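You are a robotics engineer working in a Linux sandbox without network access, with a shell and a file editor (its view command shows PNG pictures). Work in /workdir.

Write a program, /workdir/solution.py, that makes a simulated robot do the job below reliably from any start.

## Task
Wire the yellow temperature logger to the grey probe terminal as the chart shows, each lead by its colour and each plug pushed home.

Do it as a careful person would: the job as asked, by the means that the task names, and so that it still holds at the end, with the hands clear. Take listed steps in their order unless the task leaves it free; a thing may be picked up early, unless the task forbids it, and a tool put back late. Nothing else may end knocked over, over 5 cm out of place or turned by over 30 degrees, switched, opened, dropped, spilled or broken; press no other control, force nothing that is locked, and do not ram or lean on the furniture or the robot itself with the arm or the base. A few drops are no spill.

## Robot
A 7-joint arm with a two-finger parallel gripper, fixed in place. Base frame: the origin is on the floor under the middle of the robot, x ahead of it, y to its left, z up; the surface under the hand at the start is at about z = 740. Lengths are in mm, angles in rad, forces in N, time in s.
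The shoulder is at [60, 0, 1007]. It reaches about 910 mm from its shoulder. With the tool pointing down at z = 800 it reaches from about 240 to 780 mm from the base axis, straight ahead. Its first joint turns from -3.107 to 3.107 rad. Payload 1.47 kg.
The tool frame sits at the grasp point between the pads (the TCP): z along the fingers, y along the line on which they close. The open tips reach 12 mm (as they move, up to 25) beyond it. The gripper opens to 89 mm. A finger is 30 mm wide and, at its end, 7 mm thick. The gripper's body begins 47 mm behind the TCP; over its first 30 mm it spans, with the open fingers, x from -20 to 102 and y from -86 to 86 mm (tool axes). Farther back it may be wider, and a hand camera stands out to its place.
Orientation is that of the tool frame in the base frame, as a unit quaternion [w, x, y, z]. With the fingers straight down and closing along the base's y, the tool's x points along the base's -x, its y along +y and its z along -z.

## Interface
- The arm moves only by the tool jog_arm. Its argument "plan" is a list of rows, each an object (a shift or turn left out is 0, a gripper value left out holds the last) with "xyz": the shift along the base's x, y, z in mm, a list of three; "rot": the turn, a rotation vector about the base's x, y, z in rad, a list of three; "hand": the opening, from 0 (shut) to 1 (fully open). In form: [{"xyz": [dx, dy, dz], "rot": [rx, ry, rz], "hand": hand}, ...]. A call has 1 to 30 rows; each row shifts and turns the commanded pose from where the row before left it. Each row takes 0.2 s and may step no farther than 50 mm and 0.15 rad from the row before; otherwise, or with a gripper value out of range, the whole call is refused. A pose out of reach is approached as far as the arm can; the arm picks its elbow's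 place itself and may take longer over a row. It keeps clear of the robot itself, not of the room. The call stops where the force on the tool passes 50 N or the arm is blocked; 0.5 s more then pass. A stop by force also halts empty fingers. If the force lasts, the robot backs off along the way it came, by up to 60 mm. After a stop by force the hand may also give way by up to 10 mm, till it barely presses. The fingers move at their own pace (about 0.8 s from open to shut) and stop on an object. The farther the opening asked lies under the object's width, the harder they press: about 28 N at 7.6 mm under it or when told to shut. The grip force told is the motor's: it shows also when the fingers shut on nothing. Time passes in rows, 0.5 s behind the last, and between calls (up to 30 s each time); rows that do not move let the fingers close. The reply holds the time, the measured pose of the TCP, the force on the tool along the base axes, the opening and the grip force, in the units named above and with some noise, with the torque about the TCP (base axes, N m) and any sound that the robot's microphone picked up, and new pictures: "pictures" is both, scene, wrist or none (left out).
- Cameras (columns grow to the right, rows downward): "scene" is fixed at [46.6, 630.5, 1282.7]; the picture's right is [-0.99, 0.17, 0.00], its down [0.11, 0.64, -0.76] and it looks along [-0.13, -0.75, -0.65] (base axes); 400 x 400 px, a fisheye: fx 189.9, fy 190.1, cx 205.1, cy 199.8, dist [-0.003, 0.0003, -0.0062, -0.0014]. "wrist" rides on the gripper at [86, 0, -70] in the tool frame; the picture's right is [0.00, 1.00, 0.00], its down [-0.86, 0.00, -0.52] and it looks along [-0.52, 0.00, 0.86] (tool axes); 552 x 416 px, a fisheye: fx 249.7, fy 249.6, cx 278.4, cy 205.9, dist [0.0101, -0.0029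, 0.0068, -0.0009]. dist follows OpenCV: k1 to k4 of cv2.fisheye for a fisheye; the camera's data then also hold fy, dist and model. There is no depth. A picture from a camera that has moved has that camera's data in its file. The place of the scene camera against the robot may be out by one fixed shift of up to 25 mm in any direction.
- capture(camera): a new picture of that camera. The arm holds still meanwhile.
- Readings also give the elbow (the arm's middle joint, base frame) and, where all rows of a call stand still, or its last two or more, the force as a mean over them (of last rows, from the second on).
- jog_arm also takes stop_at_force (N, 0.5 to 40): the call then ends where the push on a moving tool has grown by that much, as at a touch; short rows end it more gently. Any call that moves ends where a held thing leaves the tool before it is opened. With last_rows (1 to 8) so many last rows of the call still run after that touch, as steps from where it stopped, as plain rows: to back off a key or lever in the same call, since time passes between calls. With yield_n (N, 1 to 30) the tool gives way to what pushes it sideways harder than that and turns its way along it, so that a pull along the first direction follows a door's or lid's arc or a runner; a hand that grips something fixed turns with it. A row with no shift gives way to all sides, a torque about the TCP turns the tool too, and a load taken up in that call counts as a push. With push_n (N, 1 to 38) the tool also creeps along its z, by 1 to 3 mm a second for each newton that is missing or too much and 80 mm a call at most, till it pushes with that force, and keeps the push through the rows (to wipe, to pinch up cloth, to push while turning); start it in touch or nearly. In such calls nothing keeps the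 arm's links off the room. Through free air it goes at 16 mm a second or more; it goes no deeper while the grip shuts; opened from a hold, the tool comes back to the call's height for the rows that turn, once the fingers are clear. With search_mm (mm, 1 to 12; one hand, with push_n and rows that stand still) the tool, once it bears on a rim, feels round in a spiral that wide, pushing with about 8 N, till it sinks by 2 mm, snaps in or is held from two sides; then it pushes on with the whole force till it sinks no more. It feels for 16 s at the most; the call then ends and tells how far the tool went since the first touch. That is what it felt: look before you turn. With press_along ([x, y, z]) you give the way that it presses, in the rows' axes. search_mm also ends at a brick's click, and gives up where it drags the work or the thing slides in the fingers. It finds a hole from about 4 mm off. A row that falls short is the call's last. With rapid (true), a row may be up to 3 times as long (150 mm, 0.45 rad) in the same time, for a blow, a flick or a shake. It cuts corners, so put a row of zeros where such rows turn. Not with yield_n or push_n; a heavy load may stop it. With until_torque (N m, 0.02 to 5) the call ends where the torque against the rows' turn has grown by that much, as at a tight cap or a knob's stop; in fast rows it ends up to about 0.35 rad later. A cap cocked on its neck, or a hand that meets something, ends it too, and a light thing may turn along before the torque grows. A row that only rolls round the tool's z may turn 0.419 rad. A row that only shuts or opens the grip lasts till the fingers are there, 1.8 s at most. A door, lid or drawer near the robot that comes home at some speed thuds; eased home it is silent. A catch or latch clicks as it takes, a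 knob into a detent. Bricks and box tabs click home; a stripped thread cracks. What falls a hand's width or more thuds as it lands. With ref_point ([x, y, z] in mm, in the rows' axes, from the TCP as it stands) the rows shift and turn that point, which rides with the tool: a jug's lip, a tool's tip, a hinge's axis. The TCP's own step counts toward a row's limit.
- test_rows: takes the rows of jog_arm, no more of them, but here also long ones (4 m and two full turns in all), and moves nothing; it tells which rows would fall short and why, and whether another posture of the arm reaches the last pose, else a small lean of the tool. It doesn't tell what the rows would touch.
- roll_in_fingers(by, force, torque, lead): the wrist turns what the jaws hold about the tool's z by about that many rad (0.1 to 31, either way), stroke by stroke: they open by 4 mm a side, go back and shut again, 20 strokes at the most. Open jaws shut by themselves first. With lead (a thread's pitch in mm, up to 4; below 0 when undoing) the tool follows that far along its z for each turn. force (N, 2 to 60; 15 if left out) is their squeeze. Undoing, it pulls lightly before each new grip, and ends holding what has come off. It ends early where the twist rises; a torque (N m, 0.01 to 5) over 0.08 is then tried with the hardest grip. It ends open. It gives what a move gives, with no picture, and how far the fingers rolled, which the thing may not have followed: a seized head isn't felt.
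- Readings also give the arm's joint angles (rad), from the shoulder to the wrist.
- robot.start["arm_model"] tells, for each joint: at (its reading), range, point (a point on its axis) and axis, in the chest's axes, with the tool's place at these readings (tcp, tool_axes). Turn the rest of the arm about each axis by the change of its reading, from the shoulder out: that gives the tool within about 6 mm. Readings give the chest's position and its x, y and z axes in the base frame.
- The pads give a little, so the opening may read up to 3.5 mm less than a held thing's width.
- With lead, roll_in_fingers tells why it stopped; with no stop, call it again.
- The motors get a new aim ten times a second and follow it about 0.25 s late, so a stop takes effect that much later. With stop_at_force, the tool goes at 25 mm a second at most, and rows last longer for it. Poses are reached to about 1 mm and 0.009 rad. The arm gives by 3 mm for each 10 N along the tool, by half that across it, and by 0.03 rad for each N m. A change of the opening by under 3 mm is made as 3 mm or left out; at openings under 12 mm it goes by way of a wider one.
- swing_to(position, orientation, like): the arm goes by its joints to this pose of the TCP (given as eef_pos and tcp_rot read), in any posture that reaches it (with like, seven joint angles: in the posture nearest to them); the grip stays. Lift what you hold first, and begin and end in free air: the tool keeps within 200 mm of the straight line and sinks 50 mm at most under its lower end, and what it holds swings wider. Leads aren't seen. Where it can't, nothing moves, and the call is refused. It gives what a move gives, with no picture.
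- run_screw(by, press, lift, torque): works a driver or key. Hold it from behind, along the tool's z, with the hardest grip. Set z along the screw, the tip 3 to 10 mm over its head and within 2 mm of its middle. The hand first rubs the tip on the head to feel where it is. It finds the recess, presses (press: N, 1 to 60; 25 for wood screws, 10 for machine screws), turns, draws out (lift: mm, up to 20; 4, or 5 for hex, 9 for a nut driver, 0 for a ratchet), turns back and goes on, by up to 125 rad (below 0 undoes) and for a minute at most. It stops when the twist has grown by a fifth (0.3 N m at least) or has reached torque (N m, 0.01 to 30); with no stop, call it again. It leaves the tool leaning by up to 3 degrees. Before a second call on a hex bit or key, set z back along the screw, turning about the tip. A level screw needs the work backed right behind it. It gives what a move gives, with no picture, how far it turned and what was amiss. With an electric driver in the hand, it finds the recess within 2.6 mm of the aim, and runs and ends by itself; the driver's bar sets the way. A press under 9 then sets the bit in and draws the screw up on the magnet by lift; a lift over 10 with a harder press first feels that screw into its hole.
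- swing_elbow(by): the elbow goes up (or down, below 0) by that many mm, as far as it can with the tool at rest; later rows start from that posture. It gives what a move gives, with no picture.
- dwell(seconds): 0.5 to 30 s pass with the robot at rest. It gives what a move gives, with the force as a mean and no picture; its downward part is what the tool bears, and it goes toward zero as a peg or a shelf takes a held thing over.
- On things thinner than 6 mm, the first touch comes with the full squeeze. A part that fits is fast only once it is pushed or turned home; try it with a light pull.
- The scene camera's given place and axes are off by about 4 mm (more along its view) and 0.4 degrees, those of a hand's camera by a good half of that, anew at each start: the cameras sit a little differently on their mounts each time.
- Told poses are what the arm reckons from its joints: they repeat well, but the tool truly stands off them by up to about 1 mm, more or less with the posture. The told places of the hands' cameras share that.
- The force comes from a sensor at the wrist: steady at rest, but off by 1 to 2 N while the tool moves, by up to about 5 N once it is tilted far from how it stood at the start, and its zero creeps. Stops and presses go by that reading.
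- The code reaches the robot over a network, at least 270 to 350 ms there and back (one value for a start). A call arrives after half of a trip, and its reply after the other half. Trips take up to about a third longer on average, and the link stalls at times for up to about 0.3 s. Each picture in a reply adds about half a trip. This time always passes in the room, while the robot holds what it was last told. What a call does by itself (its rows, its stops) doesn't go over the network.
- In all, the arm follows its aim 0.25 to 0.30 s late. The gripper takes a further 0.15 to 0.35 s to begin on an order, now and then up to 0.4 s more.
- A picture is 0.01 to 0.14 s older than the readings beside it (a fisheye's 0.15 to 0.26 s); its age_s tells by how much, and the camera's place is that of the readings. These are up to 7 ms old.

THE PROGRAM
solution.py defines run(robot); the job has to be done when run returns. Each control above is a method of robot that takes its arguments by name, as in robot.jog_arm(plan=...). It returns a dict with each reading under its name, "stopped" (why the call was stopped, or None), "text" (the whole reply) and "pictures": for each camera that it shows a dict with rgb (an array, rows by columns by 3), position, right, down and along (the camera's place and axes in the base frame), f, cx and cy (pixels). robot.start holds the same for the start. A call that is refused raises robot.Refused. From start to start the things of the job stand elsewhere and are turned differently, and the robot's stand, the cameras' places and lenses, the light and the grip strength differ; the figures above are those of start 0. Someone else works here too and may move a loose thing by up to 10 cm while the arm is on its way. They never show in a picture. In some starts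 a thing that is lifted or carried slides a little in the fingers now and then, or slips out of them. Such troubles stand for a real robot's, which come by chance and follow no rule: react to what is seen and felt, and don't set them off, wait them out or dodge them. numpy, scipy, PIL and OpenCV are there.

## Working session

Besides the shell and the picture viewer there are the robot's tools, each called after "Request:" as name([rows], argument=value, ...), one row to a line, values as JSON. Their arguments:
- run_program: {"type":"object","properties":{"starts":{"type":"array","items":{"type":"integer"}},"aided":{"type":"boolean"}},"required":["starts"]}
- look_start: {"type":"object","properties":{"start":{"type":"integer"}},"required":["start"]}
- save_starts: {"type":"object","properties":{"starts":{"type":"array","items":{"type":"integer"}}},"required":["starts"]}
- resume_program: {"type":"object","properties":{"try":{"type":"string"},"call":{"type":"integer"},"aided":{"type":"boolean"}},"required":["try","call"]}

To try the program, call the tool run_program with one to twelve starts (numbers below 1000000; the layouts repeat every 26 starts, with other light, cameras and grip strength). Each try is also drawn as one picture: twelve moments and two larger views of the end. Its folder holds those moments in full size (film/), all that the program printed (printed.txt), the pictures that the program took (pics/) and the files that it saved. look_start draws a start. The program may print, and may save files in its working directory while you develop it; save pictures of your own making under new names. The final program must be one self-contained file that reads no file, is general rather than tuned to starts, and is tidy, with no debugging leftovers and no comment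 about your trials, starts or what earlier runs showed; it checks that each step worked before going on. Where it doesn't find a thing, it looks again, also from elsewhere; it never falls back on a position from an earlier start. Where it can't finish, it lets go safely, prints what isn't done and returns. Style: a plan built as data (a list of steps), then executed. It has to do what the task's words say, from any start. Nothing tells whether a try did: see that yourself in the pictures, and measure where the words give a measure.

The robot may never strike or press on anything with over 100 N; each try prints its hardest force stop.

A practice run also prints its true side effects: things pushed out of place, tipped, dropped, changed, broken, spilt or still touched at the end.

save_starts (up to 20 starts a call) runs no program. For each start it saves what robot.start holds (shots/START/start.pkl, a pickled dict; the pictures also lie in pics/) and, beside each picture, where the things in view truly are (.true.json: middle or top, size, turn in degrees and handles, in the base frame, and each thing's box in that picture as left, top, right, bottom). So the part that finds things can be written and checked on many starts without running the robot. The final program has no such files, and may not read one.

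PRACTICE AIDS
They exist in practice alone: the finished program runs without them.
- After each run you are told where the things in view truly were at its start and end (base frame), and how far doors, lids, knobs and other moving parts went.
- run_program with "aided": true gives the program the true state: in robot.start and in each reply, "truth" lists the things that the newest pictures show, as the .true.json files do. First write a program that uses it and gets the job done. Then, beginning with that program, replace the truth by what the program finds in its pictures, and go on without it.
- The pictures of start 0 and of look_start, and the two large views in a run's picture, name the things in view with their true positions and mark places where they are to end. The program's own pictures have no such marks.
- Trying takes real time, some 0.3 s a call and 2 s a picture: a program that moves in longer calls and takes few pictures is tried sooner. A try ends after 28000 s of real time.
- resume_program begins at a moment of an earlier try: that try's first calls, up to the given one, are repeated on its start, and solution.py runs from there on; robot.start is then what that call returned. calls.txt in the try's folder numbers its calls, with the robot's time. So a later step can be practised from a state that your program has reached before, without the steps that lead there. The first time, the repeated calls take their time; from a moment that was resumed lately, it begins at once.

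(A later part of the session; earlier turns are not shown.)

```bash
cd /workdir && cat src/40_table.py src/45_plug.py; cat dev.py; cat sm.py; cat t25.py; cat t21.py; cat mv.py; cat ed.py
```

```text
# ---------------------------------------------------------------- leads on the table

SHADED = 0.82


def opponents(channels, lightness):
    """Red against green, green against blue, and lightness with the given weight."""
    return channels @ np.float32([[1, 0, lightness], [-1, 1, lightness], [0, -1, 0]])


def dot(a, b):
    return np.einsum("...i,...i", a, b)


def warmth(rgb):
    """What wood keeps in the shade and a black lead lacks."""
    return np.log(rgb[..., :2].mean(axis=-1) / rgb[..., 2])


def separate_colours(rgb, seen):
    """Each pixel's share of each lead colour, and whether it shows the bare table top."""
    rgb = blur(rgb, 0.6) + 8
    usual = np.median(rgb[seen], axis=0)
    bare = seen & (np.linalg.norm(opponents(np.log(rgb / usual), 0.12), axis=-1) < 0.16)
    for _ in range(2):
        weight = cv2.erode(bare.astype(np.float32), disc(1))[..., None]
        ground = (blur(rgb * weight, 8) + 1e-3 * usual) / (blur(weight, 8)[..., None] + 1e-3)
        change = opponents(np.log(rgb / ground), 0.3)
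        bare = seen & (np.linalg.norm(change, axis=-1) < 0.13)
    drift = opponents(blur(rgb / ground - 1, 1.0), 0.5)
    shares, fits = [], []
    for nominal in PALETTE.values():
        ratio = (np.float32(nominal) + 8) * ground[..., :2].mean(axis=-1, keepdims=True) / (WOOD + 8) / ground
        pure, way = opponents(np.log(ratio), 0.3), opponents(SHADED * ratio - 1, 0.5)
        share = dot(change, pure) / dot(pure, pure)
        purity = np.clip(cv2.dilate(share, disc(3)) / 0.7, 0, 1)
        shares.append(share)
        fits.append(purity * (dot(drift, way) / np.sqrt(dot(way, way)) + blur(share, 1.0) * np.sqrt(dot(pure, pure))))
    winners = np.array(fits) == np.max(fits, axis=0)
    share = (np.array(shares) * winners).sum(axis=0)
    level = np.clip(cv2.dilate(blur(share, 1.0), disc(3)), 0.65, 1.1)
    greyness = 1 - warmth(blur(rgb, 0.8)) / np.maximum(warmth(ground), 0.1)
    shadow = winners[COLOURS.index("black")] * np.clip((0.22 - greyness) / 0.14, 0, 1)
    share = np.clip(2 * share / level - 0.5, 0, 1) * (1 - shadow) * seen
    return share * winners, seen & (share < 0.4)


@dataclass
class Plug:
    """A plug that lies on the table: the middle of its body, where its pin points, how well it shows, and its cord."""
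    colour: str
    place: np.ndarray
    yaw: float
    score: float = 0.0
    cord: np.ndarray = None


def zone(along, across):
    return np.array(list(itertools.product(along, across)), float)


BODY_ZONE = zone(np.linspace(-11, 13, 7), [-5, -2, 2, 5])
BOOT_ZONE = zone([-15, -18, -21], [-1.5, 1.5])
SIDE_ZONES = [zone(np.linspace(-11, 13, 5), [9.5 * side]) for side in (1, -1)]
SHOULDER_ZONE = zone([-16, -19], [-7, 7])
FRONT_ZONE = zone([17.5, 20], [-6, -4, 4, 6])
BEYOND_ZONE = zone([32, 37, 42], [-2, 2])


def placed(zone_points, place, yaw):
    """A zone's points in the base frame, for one or many places and headings."""
    cos, sin = np.cos(yaw)[..., None], np.sin(yaw)[..., None]
    along, across = zone_points.T
    return np.asarray(place)[..., None, :2] + np.stack([along * cos - across * sin, along * sin + across * cos], -1)


class Table:
    """A map of the table top, a millimetre to the cell, painted from pictures."""
    LEFT, BACK, WIDTH, DEPTH = -420, -170, 1020, 570

    def __init__(self, frame, z):
        self.frame, self.z = frame, z
        self.shares = np.zeros((len(COLOURS), self.DEPTH, self.WIDTH), np.float32)
        self.bare = np.zeros((self.DEPTH, self.WIDTH), np.float32)
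        self.painted = np.zeros(self.bare.shape, bool)
        self.open_top = np.zeros(self.bare.shape, np.uint8)
        self.taken = np.zeros_like(self.bare)
        self.forget()

    def forget(self):
        """Let newer pictures paint over everything."""
        self.seen_from = np.full(self.bare.shape, np.inf)

    def point(self, right, front, height=0.0):
        return np.append(self.frame.world(right, front)[:2], self.z + height)

    def paint(self, view, solids):
        right, front = self.frame.local(view.position)[:2].astype(int) - [self.LEFT, self.BACK]
        window = np.s_[max(front - 320, 0):front + 320, max(right - 320, 0):right + 320]
        points = grid(self.point(self.LEFT, self.BACK, PLUG_RADIUS - 1), self.frame.right, -self.frame.inward,
                      np.arange(self.WIDTH)[window[1]], np.arange(self.DEPTH)[window[0]])
        offset = points - view.position
        slant = np.linalg.norm(offset[..., :2], axis=-1) / -offset[..., 2]
        seen = (view.sample(points, view.unhidden(solids)) > 0.99) & (slant < 1.5)
        shares, bare = separate_colours(view.sample(points), seen)
        coarseness = np.linalg.norm(offset, axis=-1) * (1 + slant ** 2)
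        better = seen & (coarseness < self.seen_from[window])
        self.seen_from[window][better] = coarseness[better]
        self.shares[(slice(None), *window)][:, better] = shares[:, better]
        self.bare[window][better] = bare[better]
        self.painted[window] |= better
        self.outline()

    def cells(self, points):
        """Row and column of points given by their x and y in the base frame."""
        axes = np.array([-self.frame.inward[:2], self.frame.right[:2]])
        return (points[..., :2] - self.frame.middle[:2]) @ axes.T - [self.BACK, self.LEFT]

    def read(self, layer, points):
        return ndimage.map_coordinates(layer, np.moveaxis(self.cells(points), -1, 0), order=1)

    def covers(self, point):
        """Whether a point is over the open top, well inside its edges."""
        return self.read(self.open_top, placed(zone([-20, 20], [-20, 20]), point, np.array(0.0))).all()

    def room_without(self, plug=None):
        """Each cell's distance from the nearest thing, leaving out one plug and its cord."""
        free = cv2.medianBlur(self.bare.astype(np.uint8), 3)
        if plug is not None:
            line = np.vstack([(plug.place + 27 * heading(plug.yaw))[:2], plug.cord])
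            line = self.cells(line)[:, ::-1].round().astype(np.int32)
            cv2.polylines(free, [line], False, 1, 9)
            cv2.polylines(free, [line[:2]], False, 1, 19)
        return cv2.distanceTransform(free * self.open_top, cv2.DIST_L2, 3)

    def outline(self):
        """Mark what is taken of the table top, and the top without the bulky things that stand on it."""
        bare = cv2.morphologyEx(self.bare.astype(np.uint8), cv2.MORPH_OPEN, disc(12))
        top = cv2.fillConvexPoly(np.zeros_like(bare), cv2.convexHull(cv2.findNonZero(bare)), 1)
        crowded = cv2.blur(((self.bare < 0.5) & self.painted).astype(np.float32), (45, 45)) > 0.7
        self.taken = (1 - self.bare) * cv2.erode(top, disc(3))
        self.open_top = cv2.erode(top, disc(3)) * (cv2.dilate(crowded * cv2.erode(top, disc(25)), disc(30)) == 0)

    def likeness(self, layer, place, yaw):
        """How much the colour layer looks like a plug at these places and headings."""
        def mean(points):
            return self.read(layer, placed(points, place, yaw)).mean(axis=-1)

        sides = [mean(side) for side in SIDE_ZONES]
        return (mean(BODY_ZONE) + 0.35 * mean(BOOT_ZONE) - 0.3 * mean(SHOULDER_ZONE) - 0.45 * mean(FRONT_ZONE)
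                - 0.15 * mean(BEYOND_ZONE) - 0.4 * np.minimum(*sides) - 0.15 * np.maximum(*sides))

    def cord_layer(self, colour):
        """A colour's share, with some credit for where other leads may hide it."""
        own = self.shares[COLOURS.index(colour)]
        return blur(own + 0.38 * (self.shares.max(axis=0) - own), 0.8)

    def trace(self, layer, plug):
        """The cord behind a plug as points 5 mm apart, as far as it can be followed."""
        paths = plug.place[None, None, :2] - np.array([14.0, 19.0, 24.0])[:, None] * heading(plug.yaw)[:2]
        yaws, scores = np.array([plug.yaw + np.pi]), np.zeros(1)
        turns = np.linspace(-0.45, 0.45, 9)
        best_score, best = 0.0, paths[0]
        for _ in range(80):
            new_yaws = (yaws[:, None] + turns).ravel()
            ends = np.repeat(paths[:, -1], len(turns), axis=0) + 5 * np.column_stack([np.cos(new_yaws), np.sin(new_yaws)])
            middle, left, right = self.read(layer, placed(zone([0], [0, 5, -5]), ends, new_yaws)).T
            gains = middle - 0.6 * np.minimum(left, right) - 0.4
            totals = (scores[:, None] - 3 * turns ** 2).ravel() + gains
            keep = np.argsort(-totals)[:40]
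            paths = np.concatenate([paths[keep // len(turns)], ends[keep, None]], axis=1)
            yaws, scores = new_yaws[keep], totals[keep]
            if scores[0] > best_score:
                best_score, best = scores[0], paths[0]
            elif scores[0] < best_score - 2.5:
                break
        return best

    def plugs(self, colour):
        """The plugs of a colour, the likeliest first."""
        own = self.shares[COLOURS.index(colour)]
        others = self.shares.max(axis=0) - own
        layer = self.cord_layer(colour)
        covered = cv2.morphologyEx(own, cv2.MORPH_CLOSE, disc(4)) * cv2.dilate(others, disc(1))
        filled = blur(np.maximum(own, 0.85 * covered), 0.8)
        rows, columns = np.nonzero(((cv2.blur(filled, (9, 9)) > 0.75) * self.open_top)[::2, ::2])
        if not len(rows):
            return []
        places = np.array([self.point(self.LEFT + 2 * c, self.BACK + 2 * r, PLUG_RADIUS) for r, c in zip(rows, columns)])
        yaws = np.linspace(-np.pi, np.pi, 40, endpoint=False)
        scores = self.likeness(filled, places[:, None], yaws[None])
        found = []
        while scores.max() > 0.7 and len(found) < 6:
            index = np.argmax(scores.max(axis=1))
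            facing = [self.refine(filled, colour, places[index], yaws[np.argmax(scores[index])] + turn)
                      for turn in (0, np.pi)]
            for plug in facing:
                plug.cord = self.trace(layer, plug)
                plug.score += 0.03 * min(len(plug.cord) - 13, 0)
            plug = max(facing, key=lambda plug: plug.score)
            offset = (places - plug.place) @ np.array([heading(plug.yaw), heading(plug.yaw + np.pi / 2)]).T
            scores[(np.abs(offset) < [20, 10]).all(axis=1)] = 0
            scores[index] = 0
            found.append(plug)
        return sorted((plug for plug in found if plug.score > 0.85), key=lambda plug: -plug.score)

    def hidden_plugs(self, colour):
        """Where plugs may hide: the places at which a cord of this colour runs out of sight."""
        layer = self.cord_layer(colour) * self.open_top
        unfollowed = (layer > 0.8).astype(np.uint8)
        yaws = np.linspace(0, np.pi, 24, endpoint=False)
        found = []
        for _ in range(4):
            _, parts, sizes, _ = cv2.connectedComponentsWithStats(unfollowed)
            if sizes[1:, cv2.CC_STAT_AREA].max(initial=0) < 120:
                break
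            cells = np.argwhere(parts == 1 + np.argmax(sizes[1:, cv2.CC_STAT_AREA]))
            places = np.array([self.point(self.LEFT + column, self.BACK + row, PLUG_RADIUS) for row, column in cells])
            runs = self.read(layer, placed(zone(range(-24, 25, 6), [0]), places[:, None], yaws[None])).sum(axis=-1)
            place, yaw = places[np.argmax(runs.max(axis=1))], yaws[np.argmax(runs.max(axis=0))]
            for turn in (0, np.pi):
                cord = self.trace(layer, Plug(colour, place, yaw + turn))
                cv2.polylines(unfollowed, [self.cells(cord)[:, ::-1].round().astype(np.int32)], False, 0, 12)
                plug = Plug(colour, np.append(cord[-1], place[2]), direction(cord[-1] - cord[-3]))
                plug.cord = self.trace(layer, plug)
                beyond = placed(BODY_ZONE + [16, 0], plug.place, np.array(plug.yaw))
                if self.read(self.bare * self.open_top, beyond).mean() < 0.65:
                    found.append(plug)
        return found

    def refine(self, layer, colour, place, yaw):
        for size in (1.5, 0.5):
            changes = block([-2, -2, -0.12], [2, 2, 0.12], 5) * size
            scores = self.likeness(layer, place[:2] + changes[:, :2], yaw + changes[:, 2])
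            weights = np.exp((scores - scores.max()) / 0.01)
            change = weights @ changes / weights.sum()
            place, yaw = place + [*change[:2], 0], yaw + change[2]
        return Plug(colour, place, wrap(yaw), float(scores.max()))


# ---------------------------------------------------------------- plugs in the hand and in the sockets

def shows_colour(view, nose, yaw, colour):
    """Whether the body of a plug of this colour lies behind the point `nose`."""
    body = view.sample(grid(nose + 6 * UP, -heading(yaw), heading(yaw + np.pi / 2), range(10, 20), range(-3, 4)))
    rows, columns = view.rgb.shape[:2]
    wood = np.median(view.rgb[rows // 5:rows // 2, columns // 5:-columns // 5], axis=(0, 1))
    tones = np.vstack([SHADED * np.array([*PALETTE.values()]) * wood[:2].mean() / WOOD, wood, 0.6 * wood])
    misfits = np.linalg.norm(opponents(np.log((np.median(body, axis=(0, 1)) + 8) / (tones + 8)), 0.25), axis=1)
    return misfits[COLOURS.index(colour)] < misfits.min() + 0.17


def stands_proud(view, box, index):
    """Whether the body of the plug in a socket ends farther from the face than it is long."""
    front = np.arange(PLUG_BODY - 8, PLUG_BODY + PIN, 0.5)
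    rims = np.log(view.sample(grid(box.socket(index), -box.inward, box.right, front, [-5.5, -4.5, 4.5, 5.5])) + 8)
    change = np.linalg.norm(opponents(rims[:, 4:] - rims[:, :-4], 0.5).mean(axis=0), axis=-1)
    return front[2 + np.argmax(change)] > PLUG_BODY * box.scale + 2


"""Development wrapper: logs calls and maps to files."""
import sys; sys.path.insert(0,'/workdir')
import core as c, dbg, numpy as np, cv2, pickle, time, traceback, functools
np.set_printoptions(suppress=True,precision=1,linewidth=250)
LOG=None; N=[0]; STATE={}; T0=time.time()
def log(*a):
    global LOG
    if LOG is None: LOG=open('log.txt','w')
    print(*a,file=LOG,flush=True)
MAXT=1900; MAXTROUBLE=9
class Abort(BaseException): pass
class Spy:
    def __init__(s,r): s.r=r; s.start=r.start; s.Refused=r.Refused; s.n=0; s.pics=[]; s.truth=None
    def swing_to(s,**k):
        try: return s.said(s.r.swing_to(**k),'swing',{})
        except s.Refused as e: log('   REFUSED swing',e); raise
    def jog_arm(s,plan,**k): return s.said(s.r.jog_arm(plan=plan,**k),len(plan),k)
    def said(s,r,rows,k):
        s.n+=1; s.last=r
        j=STATE.get('job'); b=j and j.scene.boxes.get('logger')
        loc=b.local(r['eef_pos']) if b else np.array(r['eef_pos'])
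        extra=' '.join(f'{a}={np.round(v,1)}' for a,v in k.items() if a not in('press_along','ref_point'))
        log(f'   #{s.n} t={r["clock"]:.0f} rows={rows} {extra} -> {loc} w={r["grip_width"]}/{r["grip_force"]:.0f} el={(np.array(r["elbow"])-c.SHOULDER)@c.heading(c.bearing(r["eef_pos"])+np.pi/2):.0f} F={np.array(r.get("mean force",r["wrist_force"]))}',('HEARD '+str(r['heard'])) if 'heard' in r else '',('STOP '+str(r['stopped'])[:45]) if r['stopped'] else '',r.get('the tool went since the first touch',''))
        return r
    def capture(s,camera):
        r=s.r.capture(camera=camera); s.n+=1; s.truth=r.get('truth'); j=STATE['job']
        s.pics.append(dict(n=s.n,pic=r['pictures'][camera],truth=s.truth,pose=j.arm.pose.copy(),opening=j.arm.opening,where=STATE.get('where')))
        log(f'   #{s.n} picture {len(s.pics)-1}')
        return r
def wrapm(name,after=None):
    f=getattr(c.Job,name,None)
    if f is None: return
    @functools.wraps(f)
    def g(self,*a,**k):
        STATE['job']=self; old=STATE.get('where'); STATE['where']=name
        log(f'{name} real={time.time()-T0:.0f}',*[desc(self,x) for x in a])
        if name=='choose_grasp' and (STATE['spy'].last['clock']>MAXT or STATE.get('troubles',0)>=MAXTROUBLE): raise Abort()
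        try: r=f(self,*a,**k)
        except c.Trouble as e:
            if name=='wire_one_end': STATE['troubles']=STATE.get('troubles',0)+1
            else: log(f'!! {name}: {e}')
            raise
        finally: STATE['where']=old
        if after: after(self,r,*a)
        return r
    setattr(c.Job,name,g)
def desc(job,x):
    if isinstance(x,c.Grasp):
        l=job.scene.boxes['logger']
        return f'[{x.plug.colour} at {l.local(x.pose[:3])[:2]} yaw {c.wrap(x.pose[3]-l.yaw):.2f} pitch {x.pose[4]} open {x.opening:.1f} clutter 0 score {x.plug.score:.2f} cost {x.cost:.0f} -> '+(f'{x.end.box}{x.end.index}]' if x.end else f'tug {l.local(x.drag_to[:3])[:2]}]')
    return x if isinstance(x,(int,float,c.End)) else ''
def drawmap(job,g):
    tb=job.scene.table; im=dbg.draw(tb,[p for k in {e.colour for e in job.scene.open_ends()} for p in job.scene.loose_plugs(k)] if STATE.get('slow') else [g.plug])
    for s in c.hand_solids(g.pose,g.opening)[:2]:
        cv2.polylines(im,[cv2.convexHull(np.array([dbg.cell(tb,p) for p in s],np.int32))],True,(0,255,255),1)
    if g.drag_to is not None: cv2.arrowedLine(im,dbg.cell(tb,g.pose[:3]),dbg.cell(tb,g.drag_to[:3]),(0,255,255),1)
    cv2.putText(im,f'{N[0]} #{STATE["spy"].n} {desc(job,g)}',(10,60),0,.5,(255,255,255)); cv2.imwrite(f'map{N[0]:02d}.png',im[40:540]); N[0]+=1
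    STATE.setdefault('snaps',[]).append(pickle.dumps(dict(n=STATE['spy'].n,boxes=job.scene.boxes,ends=job.scene.ends,z=tb.z,frame=tb.frame,mount=job.arm.mount,grasp=g,npics=len(STATE['spy'].pics))))
    tr=STATE['spy'].truth
    if tr and g.end:
        t=min([t for t in tr if 'plug' in t['name']],key=lambda t:np.linalg.norm(np.array(t['centre'])-g.plug.place),default=None)
        if t: d=g.plug.place-t['centre']; log('   truth',t['name'],'along %.1f across %.1f z %.1f yaw %.1f tilt %s'%(d@c.heading(g.plug.yaw)+2.5,d@c.heading(g.plug.yaw+np.pi/2),d[2],(np.degrees(g.plug.yaw)-t['yaw'])%180-90,t.get('tilt')),'table',round(tb.z-t['foot_top_z'][0],1))
def held(job,r,g,v):
    tr=STATE['spy'].truth
    if tr:
        p=job.arm.pose; ex=p[:3]-(c.fingertips_at(np.zeros(3),p[3],g.pose[4],c.GRIP_AHEAD,c.GRIP_BELOW)[:3])
        t=min([t for t in tr if 'plug' in t['name']],key=lambda t:np.linalg.norm(np.array(t['centre'])-ex),default=None)
        if t: d=t['centre']-ex; log('   held',t['name'],'along %.1f across %.1f z %.1f yaw %.1f tilt %s'%(d@c.heading(p[3])-2.5,d@c.heading(p[3]+np.pi/2),d[2],(t['yaw']-np.degrees(p[3]))%180-90,t.get('tilt')))
for n in 'find_logger find_terminal read_wiring map_table wire_one_end pick tug carry insert press_from_behind press_again set_down inspect'.split(): wrapm(n)
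wrapm('choose_grasp',drawmap); wrapm('check_hold',held)
def run(robot,body=None):
    spy=STATE['spy']=Spy(robot)
    try: (body or c.run)(spy)
    except Abort: print('ABORTED')
    except Exception: log(traceback.format_exc()); print(traceback.format_exc()[-600:])
    j=STATE['job']
    print('HOME',sum(e.home for e in j.scene.ends),'of',sum(e.plugged for e in j.scene.ends),'sim',round(spy.last['clock']),'real',round(time.time()-T0),'calls',spy.n,'maps',N[0])
    pickle.dump(dict(pics=spy.pics,snaps=STATE.get('snaps')),open('log.pkl','wb'))
import sys,re,glob
for run in sys.argv[1:]:
  for f in sorted(glob.glob(f'runs/{run}*/log.txt')):
    print('==',f.split('/')[1]); line=''; k=-1; where=None; t=0; looks=0
    for l in open(f):
        m=re.match(r'(\w+) real=\d+ ?(.*)',l)
        if m:
            where=m[1]
            if where=='choose_grasp': looks=0
            if where in('pick','tug'):
                if line: print(line)
                k+=1; g=re.match(r'\[(\w+) at \[(.*?)\] yaw (\S+) pitch (\S+) open \S+ clutter (\S+) score (\S+) cost (\S+) -> (.*)\]',m[2])
                at=','.join('%.0f'%float(x) for x in g[2].split())
                line=f'{k} #{n} t{t} L{looks} {g[1]} {at} y{g[3]} p{g[4]} c{g[7]} s{g[6]} '+re.sub(r'\.\d*','',g[8]).replace('terminal','T').replace('logger','L').replace('  ',' ')
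            if where=='press_from_behind': line+=' FORK'
        elif l.startswith('!!'): line+=' !'+l.split(': ',1)[1][:45].strip()
        elif (m:=re.match(r'\s+#(\d+) (t=(\d+))?',l)):
            n=m[1]
            if m[3]: t=m[3]
            else: looks+=1
            if 'search_mm' in l: line+=' SEARCH'
            if 'HEARD' in l: line+=' '+l.split('HEARD')[1].split()[0]+'@'+((re.search(r'(?:stop_at_force|push_n)=(\d+)',l) or [0,where])[1])
    print(line)
from t21 import *
import time
ims=[]
for run,k,col in [(137,11,'black'),(137,-1,'black'),(141,-1,'white'),(131,8,'orange'),(132,3,'orange'),(130,8,'green')]:
    V,S=rl(f'020_start{run}'); s=S[k]
    if k==-1:
        s['ends'][[str(e) for e in s['ends']].index(str(s['grasp'].end))].plugged=True; vs=V[s['npics']+1:s['npics']+10]
    else: vs=[v for v in V[S[k-1]['npics']:s['npics']] if v.where=='choose_grasp']
    sc=scene(s,vs); t=time.time(); P=sc.loose_plugs(col); H=sc.table.hidden_plugs(col); t1=time.time(); G=sc.grasps(col,P); print(run,k,len(P),len(H),len(G),t1-t,time.time()-t1)
    im=dbg.draw(sc.table,P+H)
    for g in sorted(G,key=lambda g:g.cost)[:2]:
        print('  ',round(g.cost),g.end)
        for q in c.hand_solids(g.pose,g.opening)[:2]: cv2.polylines(im,[cv2.convexHull(np.array([dbg.cell(sc.table,p) for p in q],np.int32))],True,(0,255,255),1)
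        if g.drag_to is not None: cv2.arrowedLine(im,dbg.cell(sc.table,g.pose[:3]),dbg.cell(sc.table,g.drag_to[:3]),(0,255,255),1)
    ims.append(im[150:530,220:900])
mont(ims,'v/a.png',3)
from rl import *
from mont import mont
import sys
def cases(runs,want):
    for run in runs:
        V,S=rl(run)
        for k,s in enumerate(S):
            if want(s): yield run,k,s,V[s['npics']-1]
def scene(s,views):
    sc=c.Scene(); sc.boxes=s['boxes']; sc.ends=s['ends']; sc.table=c.Table(s['frame'],s['z'])
    for v in views: sc.table.paint(v,c.hand_solids(v.pose,v.opening)+sc.solids())
    return sc
if __name__=='__main__':
  ims=[]
  for run,k,s,v in cases([f'020_start{i}' for i in range(130,142)],lambda s:s['grasp'].end is None):
    sc=scene(s,[v]); p=s['grasp'].plug
    g=c.grid(p.place,c.heading(p.yaw-np.pi/2),-c.heading(p.yaw),np.arange(-40,40,.7),np.arange(-60,75,.7))
    a=np.ascontiguousarray(v.sample(g)[...,::-1].astype(np.uint8)); d=dbg.draw(sc.table); b=np.stack([sc.table.read(d[...,i],g) for i in range(3)],-1)
    cv2.putText(a,f'{run[-3:]}/{k} c{sc.straddle(p.place,p.yaw,c.GRIP_AHEAD,c.PLUG_RADIUS)[2]:.0f}',(2,12),0,.4,(255,255,255)); ims.append(np.hstack([a,b]))
  print(len(ims)); mont(ims,'v/a.png',8)
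"""mv.py run:k ... -> map crop plus raw crop around the grasp"""
from t21 import *
ims=[]
for a in sys.argv[2:]:
    n,k=a.split(':'); k=int(k); V,S=rl(f'{sys.argv[1]}_start{n}'); s=S[k]; g=s['grasp']
    if k==-1:
        if g.end: s['ends'][[str(e) for e in s['ends']].index(str(g.end))].plugged=True
        vs=[v for v in V[s['npics']:] if v.where=='choose_grasp'][:9]
    else: vs=[v for v in V[S[k-1]['npics'] if k else 0:s['npics']] if v.where=='choose_grasp']
    sc=scene(s,vs); P=[p for col in c.COLOURS for p in sc.loose_plugs(col)]; im=dbg.draw(sc.table,P); at=g.plug.place
    if k==-1:
        col=sc.open_ends()[0].colour; T=[np.array(t['centre']) for v in vs for t in v.truth or [] if t['name']==col+' plug' and t['centre'][2]<s['z']+25]; at=T[0] if T else at
    else:
        for q in c.hand_solids(g.pose,g.opening)[:2]: cv2.polylines(im,[cv2.convexHull(np.array([dbg.cell(sc.table,p) for p in q],np.int32))],True,(0,255,255),1)
        if g.drag_to is not None: cv2.arrowedLine(im,dbg.cell(sc.table,g.pose[:3]),dbg.cell(sc.table,g.drag_to[:3]),(0,255,255),1)
    x=int(np.clip(dbg.cell(sc.table,at)[0],200,820)); im=im[150:510,x-200:x+200].copy(); cv2.putText(im,a,(2,14),0,.5,(255,255,255))
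    v=min(vs,key=lambda v:c.apart(v.position,at)); L=s['frame']
    raw=v.sample(c.grid(at,L.right,-L.inward,np.arange(-55,55,.5),np.arange(-60,120,.5)))[...,::-1].astype(np.uint8)
    ims.append(np.hstack([im,raw]))
mont(ims,'v/a.png',3)
def sub(f,a,b):
    f='/workdir/'+f; s=open(f).read(); assert s.count(a)==1,(f,a,s.count(a)); open(f,'w').write(s.replace(a,b))
def between(f,a,b,new):
    f='/workdir/'+f; s=open(f).read(); i=s.index(a); j=s.index(b,i) if b else len(s); open(f,'w').write(s[:i]+new+s[j:])
```

```bash
cd /workdir && python3 sm.py 022 2>&1 | cut -c1-170 | head -150
```

```text
== 022_start142
0 #37 t67 L6 black 181,37 y-0.38 p0.38 c15 s1.12 L5 FORK snap@22
1 #71 t146 L5 black 218,61 y-0.39 p0.38 c0 s1.27 T2 snap@18
2 #97 t206 L5 blue 96,85 y-0.05 p0.2 c97 s1.27 L0 !the arm did not get to [154. 622. 836.]: stop
3 #118 t266 L5 blue 110,134 y-0.40 p0.0 c145 s1.30 tug [109 274] !the fingers closed to 3.5 mm, not on a cord
4 #137 t306 L5 orange -59,189 y-0.84 p0.0 c166 s1.00 tug [-118 242]
5 #158 t352 L5 red 346,104 y-0.34 p0.2 c0 s1.30 T4 snap@1
6 #184 t412 L5 red 470,129 y-0.55 p0.0 c0 s1.30 L3 FORK snap@30
7 #220 t508 L5 white 236,176 y0.39 p0.0 c116 s1.31 tug [266 250] !the fingers closed to 3.5 mm, not on a cord
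8 #239 t549 L5 white 204,193 y0.20 p0.0 c116 s1.25 tug [220 271]
9 #260 t595 L5 blue 110,135 y-0.38 p0.0 c166 s1.17 tug [166 262]
10 #282 t645 L5 blue 76,198 y0.26 p0.0 c172 s1.11 tug [ 61 306]
11 #303 t698 L5 green -163,108 y-0.70 p0.0 c0 s1.30 L2 snap@18
12 #329 t762 L5 green -220,66 y0.67 p0.0 c0 s1.28 T3 snap@10
13 #357 t842 L6 orange -70,242 y-0.57 p0.0 c166 s0.96 tug [-112 309] !the fingers closed to 3.2 mm, not on a cord
14 #388 t906 L11 orange -67,234 y-0.53 p0.0 c245 s1.15 tug [-202 266] !the fingers closed to 3.2 mm, not on a cord
15 #409 t952 L6 white 244,196 y0.46 p0.0 c136 s1.26 tug [279 267]
16 #440 t1016 L10 orange -41,238 y0.04 p0.0 c190 s0.94 tug [ -7 310] !the fingers closed to 3.5 mm, not on a cord
17 #459 t1056 L5 white 256,212 y0.37 p0.0 c98 s1.31 T0 FORK snap@30
18 #494 t1142 L5 white 197,242 y0.79 p0.0 c112 s1.32 tug [232 276] thud@choose_grasp
19 #515 t1189 L5 white 140,243 y1.73 p0.0 c39 s1.32 L1 snap@18
20 #552 t1277 L10 orange -78,250 y-0.58 p0.0 c249 s1.16 tug [-169 310] !the fingers closed to 3.2 mm, not on a cord
21 #581 t1337 L10 blue 70,278 y-0.54 p0.0 c200 s0.92 tug [-36 303]
22 #602 t1388 L5 orange -68,232 y-0.58 p0.0 c215 s1.15 tug [-184 310] !the fingers closed to 3.2 mm, not on a cord
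23 #621 t1430 L5 orange -40,239 y0.07 p0.0 c251 s0.97 tug [ 44 309] !the fingers closed to 3.5 mm, not on a cord
== 022_start143
0 #37 t68 L6 blue 62,70 y-0.52 p0.38 c0 s1.32 L0 SEARCH SEARCH SEARCH !the pin did not find the socket
1 #78 t216 L6 blue 26,98 y-0.35 p0.38 c0 s1.32 L0 SEARCH SEARCH SEARCH !the pin did not find the socket
2 #117 t362 L5 blue 121,67 y-0.31 p0.38 c0 s1.31 T1 SEARCH FORK !the blue plug in socket 2 of the terminal is !the blue plug in socket 2 of the terminal is
3 #155 t466 L5 blue 234,38 y-0.37 p0.5 c0 s1.32 T1 SEARCH FORK !the blue plug in socket 2 of the terminal is !the blue plug in socket 2 of the terminal is
4 #189 t555 L5 blue 26,74 y0.37 p0.38 c13 s1.32 L0 SEARCH SEARCH SEARCH !the pin did not find the socket
5 #228 t698 L5 black 120,153 y0.41 p0.0 c0 s1.28 T2 snap@18
6 #254 t763 L5 black 80,136 y0.79 p0.0 c14 s1.30 L5 snap@18
7 #280 t822 L5 orange -26,93 y0.02 p0.38 c90 s1.30 L4 !the fingers came down on a cord
8 #297 t854 L5 white 316,159 y0.03 p0.0 c116 s1.31 tug [319 238] !the fingers closed to 3.5 mm, not on a cord
9 #316 t892 L5 white 284,150 y-0.11 p0.0 c119 s1.32 tug [275 229] !the fingers closed to 3.5 mm, not on a cord
10 #335 t930 L5 white 286,111 y-0.09 p0.0 c0 s1.32 T0 !the fingers came down on a cord
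== 022_start144
0 #37 t74 L6 black 125,130 y0.15 p0.0 c139 s1.28 tug [166 198] !the fingers closed to 3.6 mm, not on a cord
1 #58 t117 L6 black 172,98 y0.21 p0.2 c202 s1.31 T2 snap@18
2 #84 t181 L5 black 140,133 y0.57 p0.0 c126 s1.08 tug [183 200] !the fingers closed to 4.0 mm, not on a cord
3 #103 t224 L5 black 152,151 y0.58 p0.0 c146 s1.09 tug [195 218] !the fingers closed to 3.6 mm, not on a cord
4 #122 t267 L5 black 164,167 y0.63 p0.0 c166 s1.08 tug [210 232] !the fingers closed to 3.6 mm, not on a cord
5 #141 t309 L5 black 140,134 y0.60 p0.0 c135 s1.18 tug [219 249] !the fingers closed to 3.6 mm, not on a cord
6 #160 t352 L5 black 177,183 y0.63 p0.0 c186 s1.11 tug [224 247] !the fingers closed to 3.6 mm, not on a cord
7 #181 t395 L6 blue 50,40 y0.01 p0.38 c0 s1.32 L0 FORK snap@22
8 #217 t477 L6 blue 97,39 y-0.31 p0.38 c0 s1.31 T1 FORK snap@30
9 #252 t562 L5 black 121,96 y0.65 p0.2 c0 s1.27 L5 snap@1
10 #278 t621 L5 orange -51,136 y-0.12 p0.0 c194 s1.16 tug [-68 274] !the fingers closed to 3.6 mm, not on a cord
11 #297 t660 L5 white 290,221 y1.14 p0.0 c116 s1.28 tug [363 254]
12 #320 t710 L6 white 314,236 y0.69 p0.0 c40 s1.31 T0 snap@18
13 #346 t778 L5 white 336,86 y-0.25 p0.2 c0 s1.33 L1 FORK snap@30
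14 #382 t872 L5 orange 4,167 y-0.03 p0.0 c173 s1.08 tug [ -0 277]
15 #403 t922 L5 green -98,110 y0.46 p0.0 c0 s1.32 L2 snap@18
16 #429 t984 L5 green -179,120 y0.43 p0.0 c0 s1.31 T3 FORK snap@30
17 #465 t1081 L5 orange 49,220 y-0.15 p0.0 c112 s1.31 tug [ 41 269] !the fingers closed to 3.6 mm, not on a cord
18 #484 t1122 L5 red 471,74 y0.23 p0.2 c166 s1.31 tug [489 152] !the fingers closed to 2.9 mm, not on a cord
== 022_start145
0 #35 t70 L5 black 193,121 y-0.11 p0.0 c0 s1.27 L5 FORK snap@30
1 #70 t154 L5 black 252,117 y-0.14 p0.0 c0 s1.27 T2 snap@18
2 #96 t215 L5 orange -6,60 y0.34 p0.38 c0 s1.32 L4 FORK snap@22
3 #130 t292 L5 orange -57,71 y0.16 p0.38 c0 s1.32 T5 snap@18
4 #167 t384 L10 blue 158,71 y0.40 p0.2 c176 s1.12 tug [215 127] !the fingers closed to 3.5 mm, not on a cord
5 #186 t425 L5 blue 167,89 y0.40 p0.2 c209 s1.11 tug [224 144] !the fingers closed to 2.8 mm, not on a cord
6 #205 t466 L5 blue 131,133 y0.61 p0.0 c215 s1.18 tug [159 270] !the fingers closed to 3.1 mm, not on a cord
7 #224 t511 L5 blue 143,150 y0.55 p0.0 c235 s1.17 tug [163 288 ]
8 #245 t562 L5 red 452,90 y0.01 p0.2 c0 s1.31 T4 FORK snap@30
9 #281 t646 L5 red 486,91 y-0.24 p0.0 c0 s1.31 L3 snap@18
10 #312 t731 L7 green -152,43 y0.27 p0.2 c215 s1.30 tug [-113 178] !the fingers closed to 3.1 mm, not on a cord
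11 #331 t774 L5 blue 145,224 y0.87 p0.0 c112 s1.32 tug [183 256]
12 #356 t829 L7 white 218,186 y0.27 p0.0 c266 s1.22 T0 FORK snap@22
13 #391 t914 L5 white 355,116 y-0.34 p0.0 c0 s1.32 L1 snap@18
14 #418 t990 L5 blue 113,199 y1.11 p0.0 c142 s1.21 tug [211 247]
15 #441 t1042 L6 green -145,78 y0.23 p0.0 c235 s1.28 tug [-114  214]
16 #462 t1093 L5 green -122,52 y0.30 p0.38 c0 s1.31 L2 FORK snap@30
17 #497 t1173 L5 green -154,74 y0.30 p0.0 c0 s1.30 T3 snap@18
18 #526 t1256 L6 blue 153,225 y1.03 p0.0 c400 s1.31 T1 snap@18
19 #552 t1322 L5 blue 147,79 y0.26 p0.2 c378 s1.16 tug [167 156 ] !the fingers came down on a cord
20 #569 t1358 L5 blue 144,79 y0.26 p0.2 c476 s1.15 tug [180 213] !the fingers came down on a cord
21 #586 t1395 L5 blue 144,79 y0.27 p0.2 c442 s1.16 tug [164 155] !the fingers came down on a cord
22 #603 t1431 L5 blue 144,78 y0.26 p0.2 c473 s1.16 tug [180 213] !the fingers came down on a cord
23 #622 t1472 L6 blue 147,87 y0.33 p0.2 c492 s1.16 tug [239 192 ] !the fingers came down on a cord
== 022_start146
0 #35 t67 L5 black 193,75 y0.47 p0.2 c0 s1.24 T2 snap@10
1 #60 t126 L5 black 171,83 y1.12 p0.0 c0 s1.24 L5 FORK snap@30
2 #95 t205 L5 blue 94,163 y-0.21 p0.0 c116 s1.24 tug [ 76 240]
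3 #118 t255 L6 blue 87,198 y-0.10 p0.0 c5 s1.29 T1 snap@18
4 #144 t323 L5 blue 66,98 y1.87 p0.0 c0 s1.29 L0 FORK snap@5
5 #180 t405 L6 white 280,105 y-0.63 p0.2 c32 s1.22 T0 FORK snap@30
6 #215 t485 L5 white 315,85 y-0.24 p0.2 c0 s1.31 L1 snap@18
7 #252 t575 L10 red 373,144 y-0.65 p0.0 c0 s1.27 T4 snap@18
8 #278 t634 L5 red 461,213 y-1.53 p0.0 c0 s1.27 L3 FORK snap@30
9 #324 t742 L10 green -106,132 y-0.44 p0.0 c6 s1.26 L2 FORK snap@30
10 #359 t826 L5 green -231,98 y0.81 p0.0 c0 s1.26 T3 snap@18
11 #396 t921 L10 orange -68,167 y0.01 p0.0 c112 s0.00 tug [-68 217] !the fingers closed to 3.2 mm, not on a cord
12 #427 t980 L11 orange -64,139 y-0.18 p0.0 c201 s1.07 tug [-89 277] !the fingers closed to 3.2 mm, not on a cord
13 #448 t1024 L6 orange -66,159 y-0.07 p0.0 c205 s1.08 tug [-75 299] !the fingers closed to 3.5 mm, not on a cord
14 #467 t1064 L5 orange -87,137 y-0.41 p0.0 c170 s0.92 tug [-131 237] !the fingers closed to 3.2 mm, not on a cord
15 #488 t1108 L6 orange -96,155 y-0.40 p0.0 c190 s1.03 tug [-139 256] !the fingers closed to 3.2 mm, not on a cord
16 #507 t1150 L5 orange -83,116 y-0.37 p0.0 c166 s1.05 tug [-123 218] !the fingers closed to 3.5 mm, not on a cord
17 #528 t1195 L6 orange -106,172 y-0.37 p0.0 c210 s1.16 tug [-146 274] !the fingers closed to 3.5 mm, not on a cord
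18 #547 t1235 L5 orange -85,116 y-0.36 p0.0 c170 s1.18 tug [-161 195] !the fingers closed to 3.5 mm, not on a cord
== 022_start147
0 #35 t72 L5 black 201,102 y-0.44 p0.2 c0 s1.28 L5 FORK snap@22
1 #69 t150 L5 black 248,118 y-0.34 p0.0 c0 s1.27 T2 FORK snap@30
2 #104 t228 L5 orange -60,65 y-0.36 p0.38 c0 s1.31 L4 FORK snap@22
3 #138 t306 L5 orange -111,76 y0.33 p0.38 c0 s1.31 T5 snap@18
4 #167 t388 L6 blue 86,132 y0.41 p0.0 c1 s1.31 T1 snap@18
5 #193 t454 L5 blue 70,159 y1.43 p0.0 c0 s1.31 L0 FORK snap@22
6 #228 t536 L5 white 341,120 y-0.56 p0.0 c60 s1.31 T0 FORK snap@30
7 #263 t618 L5 white 313,143 y-0.90 p0.0 c0 s1.32 L1 snap@18
8 #290 t691 L5 red 422,202 y0.24 p0.0 c140 s1.16 tug [447 308] !the fingers closed to 3.5 mm, not on a cord
9 #309 t731 L5 green -196,64 y-0.32 p0.0 c215 s1.23 tug [-185 203] !the fingers closed to 3.3 mm, not on a cord
10 #328 t772 L5 red 439,122 y-0.74 p0.0 c185 s1.31 T4 snap@1
11 #354 t835 L5 red 427,100 y0.14 p0.2 c0 s1.32 L3 snap@18
12 #381 t911 L5 green -202,83 y-0.33 p0.0 c235 s1.22 tug [-192 222]
13 #402 t960 L5 green -172,100 y-0.21 p0.2 c0 s1.32 L2 snap@18
14 #428 t1021 L5 green -228,32 y0.36 p0.0 c0 s1.32 T3 snap@18
== 022_start148
0 #35 t63 L5 blue 93,102 y0.58 p0.2 c1 s1.31 L0 snap@18
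1 #61 t128 L5 blue 114,68 y-0.51 p0.38 c0 s1.31 T1 FORK snap@22
2 #95 t207 L5 black 223,153 y0.16 p0.0 c0 s1.30 L5 !the fingers came down on a cord
3 #112 t241 L5 black 251,141 y-0.06 p0.0 c0 s1.30 T2 snap@18
4 #139 t303 L5 black 197,145 y0.27 p0.0 c116 s1.08 tug [218 222]
5 #160 t351 L5 black 187,178 y0.52 p0.0 c0 s1.30 L5 snap@18
6 #186 t416 L5 orange 16,62 y0.00 p0.38 c0 s1.31 L4 snap@18
7 #212 t475 L5 orange -22,70 y-0.02 p0.38 c0 s1.30 T5 snap@18
8 #239 t550 L5 green -139,80 y0.04 p0.2 c0 s1.32 L2 snap@18
9 #265 t613 L5 green -187,51 y0.42 p0.2 c0 s1.32 T3 FORK snap@30
10 #301 t709 L5 red 391,126 y-0.93 p0.0 c0 s1.31 T4 snap@18
11 #327 t767 L5 red 444,152 y-0.83 p0.0 c0 s1.31 L3 snap@18 !no loose plug is in reach !no loose plug is in reach !no loose plug is in reach !no loose plug is in reach !n
== 022_start149
0 #35 t71 L5 black 220,75 y0.33 p0.38 c0 s1.29 L5 snap@1
1 #61 t136 L5 black 251,42 y-0.72 p0.5 c0 s1.28 T2 FORK snap@22
2 #95 t213 L5 orange 10,81 y-0.21 p0.38 c0 s1.31 L4 FORK snap@30
3 #130 t292 L5 orange -41,65 y-0.06 p0.38 c0 s1.31 T5 FORK snap@30
4 #166 t385 L5 blue -103,104 y-0.12 p0.2 c0 s1.31 L0 FORK snap@30
5 #201 t463 L5 blue 51,154 y-0.33 p0.0 c0 s1.30 T1 FORK snap@22
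6 #237 t552 L6 green -132,81 y-0.01 p0.2 c180 s1.14 tug [-133 190] !the fingers closed to 3.0 mm, not on a cord
7 #258 t596 L6 red 434,82 y0.05 p0.2 c190 s1.30 tug [439 191] !the fingers closed to 2.7 mm, not on a cord
8 #279 t641 L6 green -134,106 y-0.08 p0.0 c190 s1.17 tug [-142 215] !the fingers closed to 3.0 mm, not on a cord
9 #300 t687 L6 red 439,106 y0.26 p0.0 c200 s1.30 tug [466 212]
10 #321 t735 L5 red 437,101 y0.21 p0.2 c0 s1.30 T4 snap@18
11 #347 t797 L5 red 504,41 y-0.08 p0.0 c0 s1.30 L3 snap@18
12 #376 t882 L6 white 234,276 y2.76 p0.0 c166 s0.00 tug [290 218]
13 #397 t930 L5 white 329,130 y-0.32 p0.0 c181 s1.20 tug [393 254] !the fingers closed to 3.4 mm, not on a cord
14 #416 t970 L5 white 321,148 y-0.37 p0.0 c179 s1.20 tug [303 195 ] !the fingers closed to 3.4 mm, not on a cord
15 #437 t1015 L6 white 329,129 y-0.33 p0.0 c161 s1.20 tug [313 176] !the fingers closed to 3.4 mm, not on a cord
16 #458 t1060 L6 green -136,126 y0.01 p0.0 c210 s1.15 tug [-134 235] !the fingers closed to 3.4 mm, not on a cord
17 #481 t1108 L7 green -135,146 y0.14 p0.0 c230 s1.22 tug [-120 254] !the fingers closed to 3.4 mm, not on a cord
```

```bash
cd /workdir && python3 sm.py 022 2>&1 | cut -c1-150 | sed -n 150,240p; python3 mv.py 022 145:0 145:4 145:19 148:0 148:-1 142:0
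```

```text
17 #481 t1108 L7 green -135,146 y0.14 p0.0 c230 s1.22 tug [-120 254] !the fingers closed to 3.4 mm, not on a cord
18 #504 t1156 L7 white 289,220 y-0.40 p0.0 c247 s1.24 tug [269 266]
19 #525 t1202 L5 white 326,138 y-0.57 p0.0 c0 s1.31 T0 snap@18
20 #551 t1266 L5 white 347,156 y-0.38 p0.0 c0 s1.32 L1 snap@10
21 #577 t1340 L5 green -139,90 y-0.00 p0.2 c195 s1.23 tug [-139 230] !the fingers closed to 2.7 mm, not on a cord
== 022_start150
0 #37 t69 L6 black 134,54 y-0.26 p0.38 c0 s1.30 L5 FORK snap@22
1 #71 t145 L5 black 182,72 y-0.33 p0.38 c0 s1.30 T2 FORK snap@30
2 #108 t228 L6 orange 36,75 y0.62 p0.38 c0 s1.32 L4 snap@18
3 #134 t287 L5 orange -12,80 y0.51 p0.38 c0 s1.32 T5 FORK snap@30
4 #180 t400 L10 green -139,72 y0.19 p0.38 c0 s1.31 L2 FORK snap@30
5 #215 t480 L5 green -214,78 y0.31 p0.2 c0 s1.31 T3 FORK snap@30
6 #261 t595 L10 red 425,162 y0.03 p0.0 c0 s1.32 T4 snap@18
7 #287 t661 L5 red 479,85 y-0.24 p0.0 c0 s1.30 L3 snap@18
8 #318 t752 L7 blue 207,185 y0.33 p0.0 c265 s0.00 tug [143 310]
9 #354 t823 L12 blue 213,199 y0.35 p0.0 c235 s0.00 tug [165 298]
10 #378 t876 L6 white 284,153 y-0.19 p0.0 c390 s1.32 T0 FORK snap@22
11 #414 t958 L6 blue 240,205 y0.13 p0.0 c309 s0.92 tug [210 311]
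12 #448 t1026 L11 blue 132,67 y1.03 p0.2 c425 s1.32 L0 FORK snap@22 !no loose plug is in reach !no loose plug is in reach !no loose plug is in reach !
13 #561 t1240 L10 white 351,86 y-0.39 p0.2 c161 s0.00 tug [309 187] !the fingers came down on something
14 #577 t1272 L5 white 335,108 y-0.54 p0.0 c160 s1.01 tug [278 202] !the fingers closed to 3.3 mm, not on a cord
15 #596 t1313 L5 white 324,124 y-0.58 p0.0 c180 s0.98 tug [263 216] !the fingers closed to 3.6 mm, not on a cord
16 #615 t1355 L5 white 312,141 y-0.53 p0.0 c200 s1.00 tug [255 236]
17 #638 t1408 L6 white 318,126 y-0.01 p0.0 c0 s1.32 L1 snap@1 !no loose plug is in reach !no loose plug is in reach
== 022_start151
0 #45 t83 L10 blue 101,60 y0.15 p0.38 c0 s1.32 T1 FORK snap@22
1 #79 t165 L5 blue 52,66 y0.39 p0.38 c0 s1.32 L0 snap@18
2 #105 t226 L5 black 207,126 y-0.08 p0.0 c1 s1.28 T2 snap@18
3 #131 t288 L5 black 188,166 y0.30 p0.0 c112 s1.17 tug [203 213] !the fingers closed to 3.7 mm, not on a cord
4 #150 t329 L5 black 181,131 y0.28 p0.0 c26 s1.15 L5 snap@18
5 #178 t393 L6 white 274,98 y-0.32 p0.2 c195 s1.26 tug [284 238 ] !the fingers closed to 3.1 mm, not on a cord
6 #197 t434 L5 red 422,37 y-0.09 p0.5 c0 s1.32 T4 snap@18
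7 #223 t494 L5 red 491,14 y-0.08 p0.0 c0 s1.32 L3 FORK snap@22
8 #258 t589 L5 orange -70,122 y-0.82 p0.0 c116 s1.21 tug [-129 176]
9 #279 t637 L5 orange -97,147 y-0.74 p0.0 c0 s1.32 L4 snap@18
10 #307 t704 L6 orange -102,83 y0.47 p0.38 c11 s1.32 T5 snap@18
11 #334 t782 L5 white 352,126 y-0.39 p0.0 c116 s1.25 tug [321 200 ]
12 #355 t829 L5 green -245,37 y0.31 p0.0 c230 s1.29 tug [-212 141]
13 #376 t877 L5 green -237,38 y-0.07 p0.0 c185 s1.23 tug [-192  170]
14 #397 t927 L5 green -178,216 y0.37 p0.0 c170 s1.25 tug [-149  291] !the fingers closed to 3.7 mm, not on a cord
15 #416 t968 L5 green -171,235 y0.37 p0.0 c186 s1.27 tug [-141 309] !the fingers closed to 3.7 mm, not on a cord
16 #437 t1012 L6 white 241,150 y-0.64 p0.0 c378 s1.29 tug [157 262]
17 #459 t1057 L5 white 352,155 y-0.48 p0.0 c461 s1.32 T0 snap@10
18 #484 t1117 L5 white 256,99 y-0.61 p0.2 c772 s1.31 tug [282 236] !the fingers came down on a cord
19 #501 t1152 L5 white 256,98 y-0.61 p0.2 c699 s1.32 tug [193 188] !the fingers came down on a cord
20 #518 t1188 L5 white 256,98 y-0.62 p0.2 c681 s1.33 tug [281 235] !the fingers came down on a cord
21 #535 t1222 L5 white 243,120 y-0.64 p0.0 c846 s1.32 tug [177 208] !the fingers came down on a cord
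22 #552 t1257 L5 white 256,97 y-0.60 p0.2 c570 s1.32 tug [210 163] !the fingers came down on a cord
== 022_start152
0 #35 t65 L5 black 190,84 y0.28 p0.38 c0 s1.27 L5 snap@18
1 #61 t125 L5 black 261,76 y0.13 p0.38 c0 s1.27 T2 snap@18
2 #87 t184 L5 blue 136,103 y0.72 p0.0 c140 s1.24 tug [208 186]
3 #108 t231 L5 blue 70,97 y0.48 p0.2 c26 s1.31 L0 FORK snap@22
4 #142 t314 L5 blue 168,106 y-0.76 p0.0 c0 s1.31 T1 snap@18
5 #168 t375 L5 white 290,120 y-0.24 p0.0 c0 s1.32 T0 snap@18
6 #194 t436 L5 white 324,112 y0.03 p0.0 c0 s1.31 L1 snap@18
7 #221 t506 L5 red 386,110 y0.08 p0.2 c0 s1.30 T4 snap@18
8 #247 t565 L5 red 492,98 y0.20 p0.0 c0 s1.29 L3 FORK snap@22
9 #282 t657 L5 green -120,76 y-0.71 p0.38 c5 s1.28 L2 FORK snap@22
10 #316 t735 L5 green -195,69 y0.34 p0.0 c0 s1.28 T3 snap@1
11 #343 t810 L5 orange -97,184 y-0.39 p0.0 c146 s1.24 tug [-127 258]
12 #366 t859 L6 orange -91,138 y-0.59 p0.0 c111 s1.31 L4 FORK snap@22
13 #400 t939 L5 orange 29,115 y1.48 p0.0 c448 s1.28 tug [ 78 119] !the fingers came down on a cord
14 #417 t975 L5 orange -12,115 y1.48 p0.0 c416 s1.28 T5 FORK snap@30
== 022_start153
0 #35 t69 L5 blue 89,111 y-0.44 p0.0 c0 s1.32 T1 snap@18
1 #61 t133 L5 blue 107,74 y0.30 p0.38 c0 s1.32 L0 snap@18
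2 #89 t201 L6 black 216,119 y0.48 p0.0 c0 s1.30 T2 FORK snap@30
3 #124 t279 L5 black 155,155 y-0.27 p0.0 c0 s1.27 L5 snap@18
4 #150 t341 L5 red 428,55 y0.31 p0.38 c0 s1.32 T4 FORK snap@22
5 #184 t418 L5 red 481,69 y-0.03 p0.0 c0 s1.32 L3 FORK snap@22
6 #219 t510 L5 orange -125,110 y-0.15 p0.0 c182 s1.24 tug [-105 188 ] !the fingers closed to 3.7 mm, not on a cord
7 #238 t551 L5 white 273,129 y-0.59 p0.0 c171 s1.30 tug [252 236]
8 #259 t599 L5 white 280,172 y-0.43 p0.0 c0 s1.32 T0 snap@18
9 #285 t662 L5 white 350,181 y-0.96 p0.0 c0 s1.33 L1 snap@18
10 #312 t738 L5 orange -80,117 y-0.08 p0.0 c140 s1.26 tug [-89 226]
11 #333 t784 L5 green -182,23 y0.02 p0.2 c155 s1.31 tug [-179 163]
12 #356 t837 L6 orange -38,151 y-1.02 p0.0 c0 s1.31 L4 FORK snap@30
13 #391 t918 L5 orange -123,102 y0.75 p0.0 c0 s1.26 T5 snap@18
14 #420 t998 L6 green -201,138 y-0.36 p0.0 c116 s1.08 tug [-228 212]
15 #441 t1044 L5 green -175,94 y-0.03 p0.0 c0 s1.32 L2 snap@10
16 #466 t1105 L5 green -225,135 y0.86 p0.0 c0 s1.32 T3 snap@18
```

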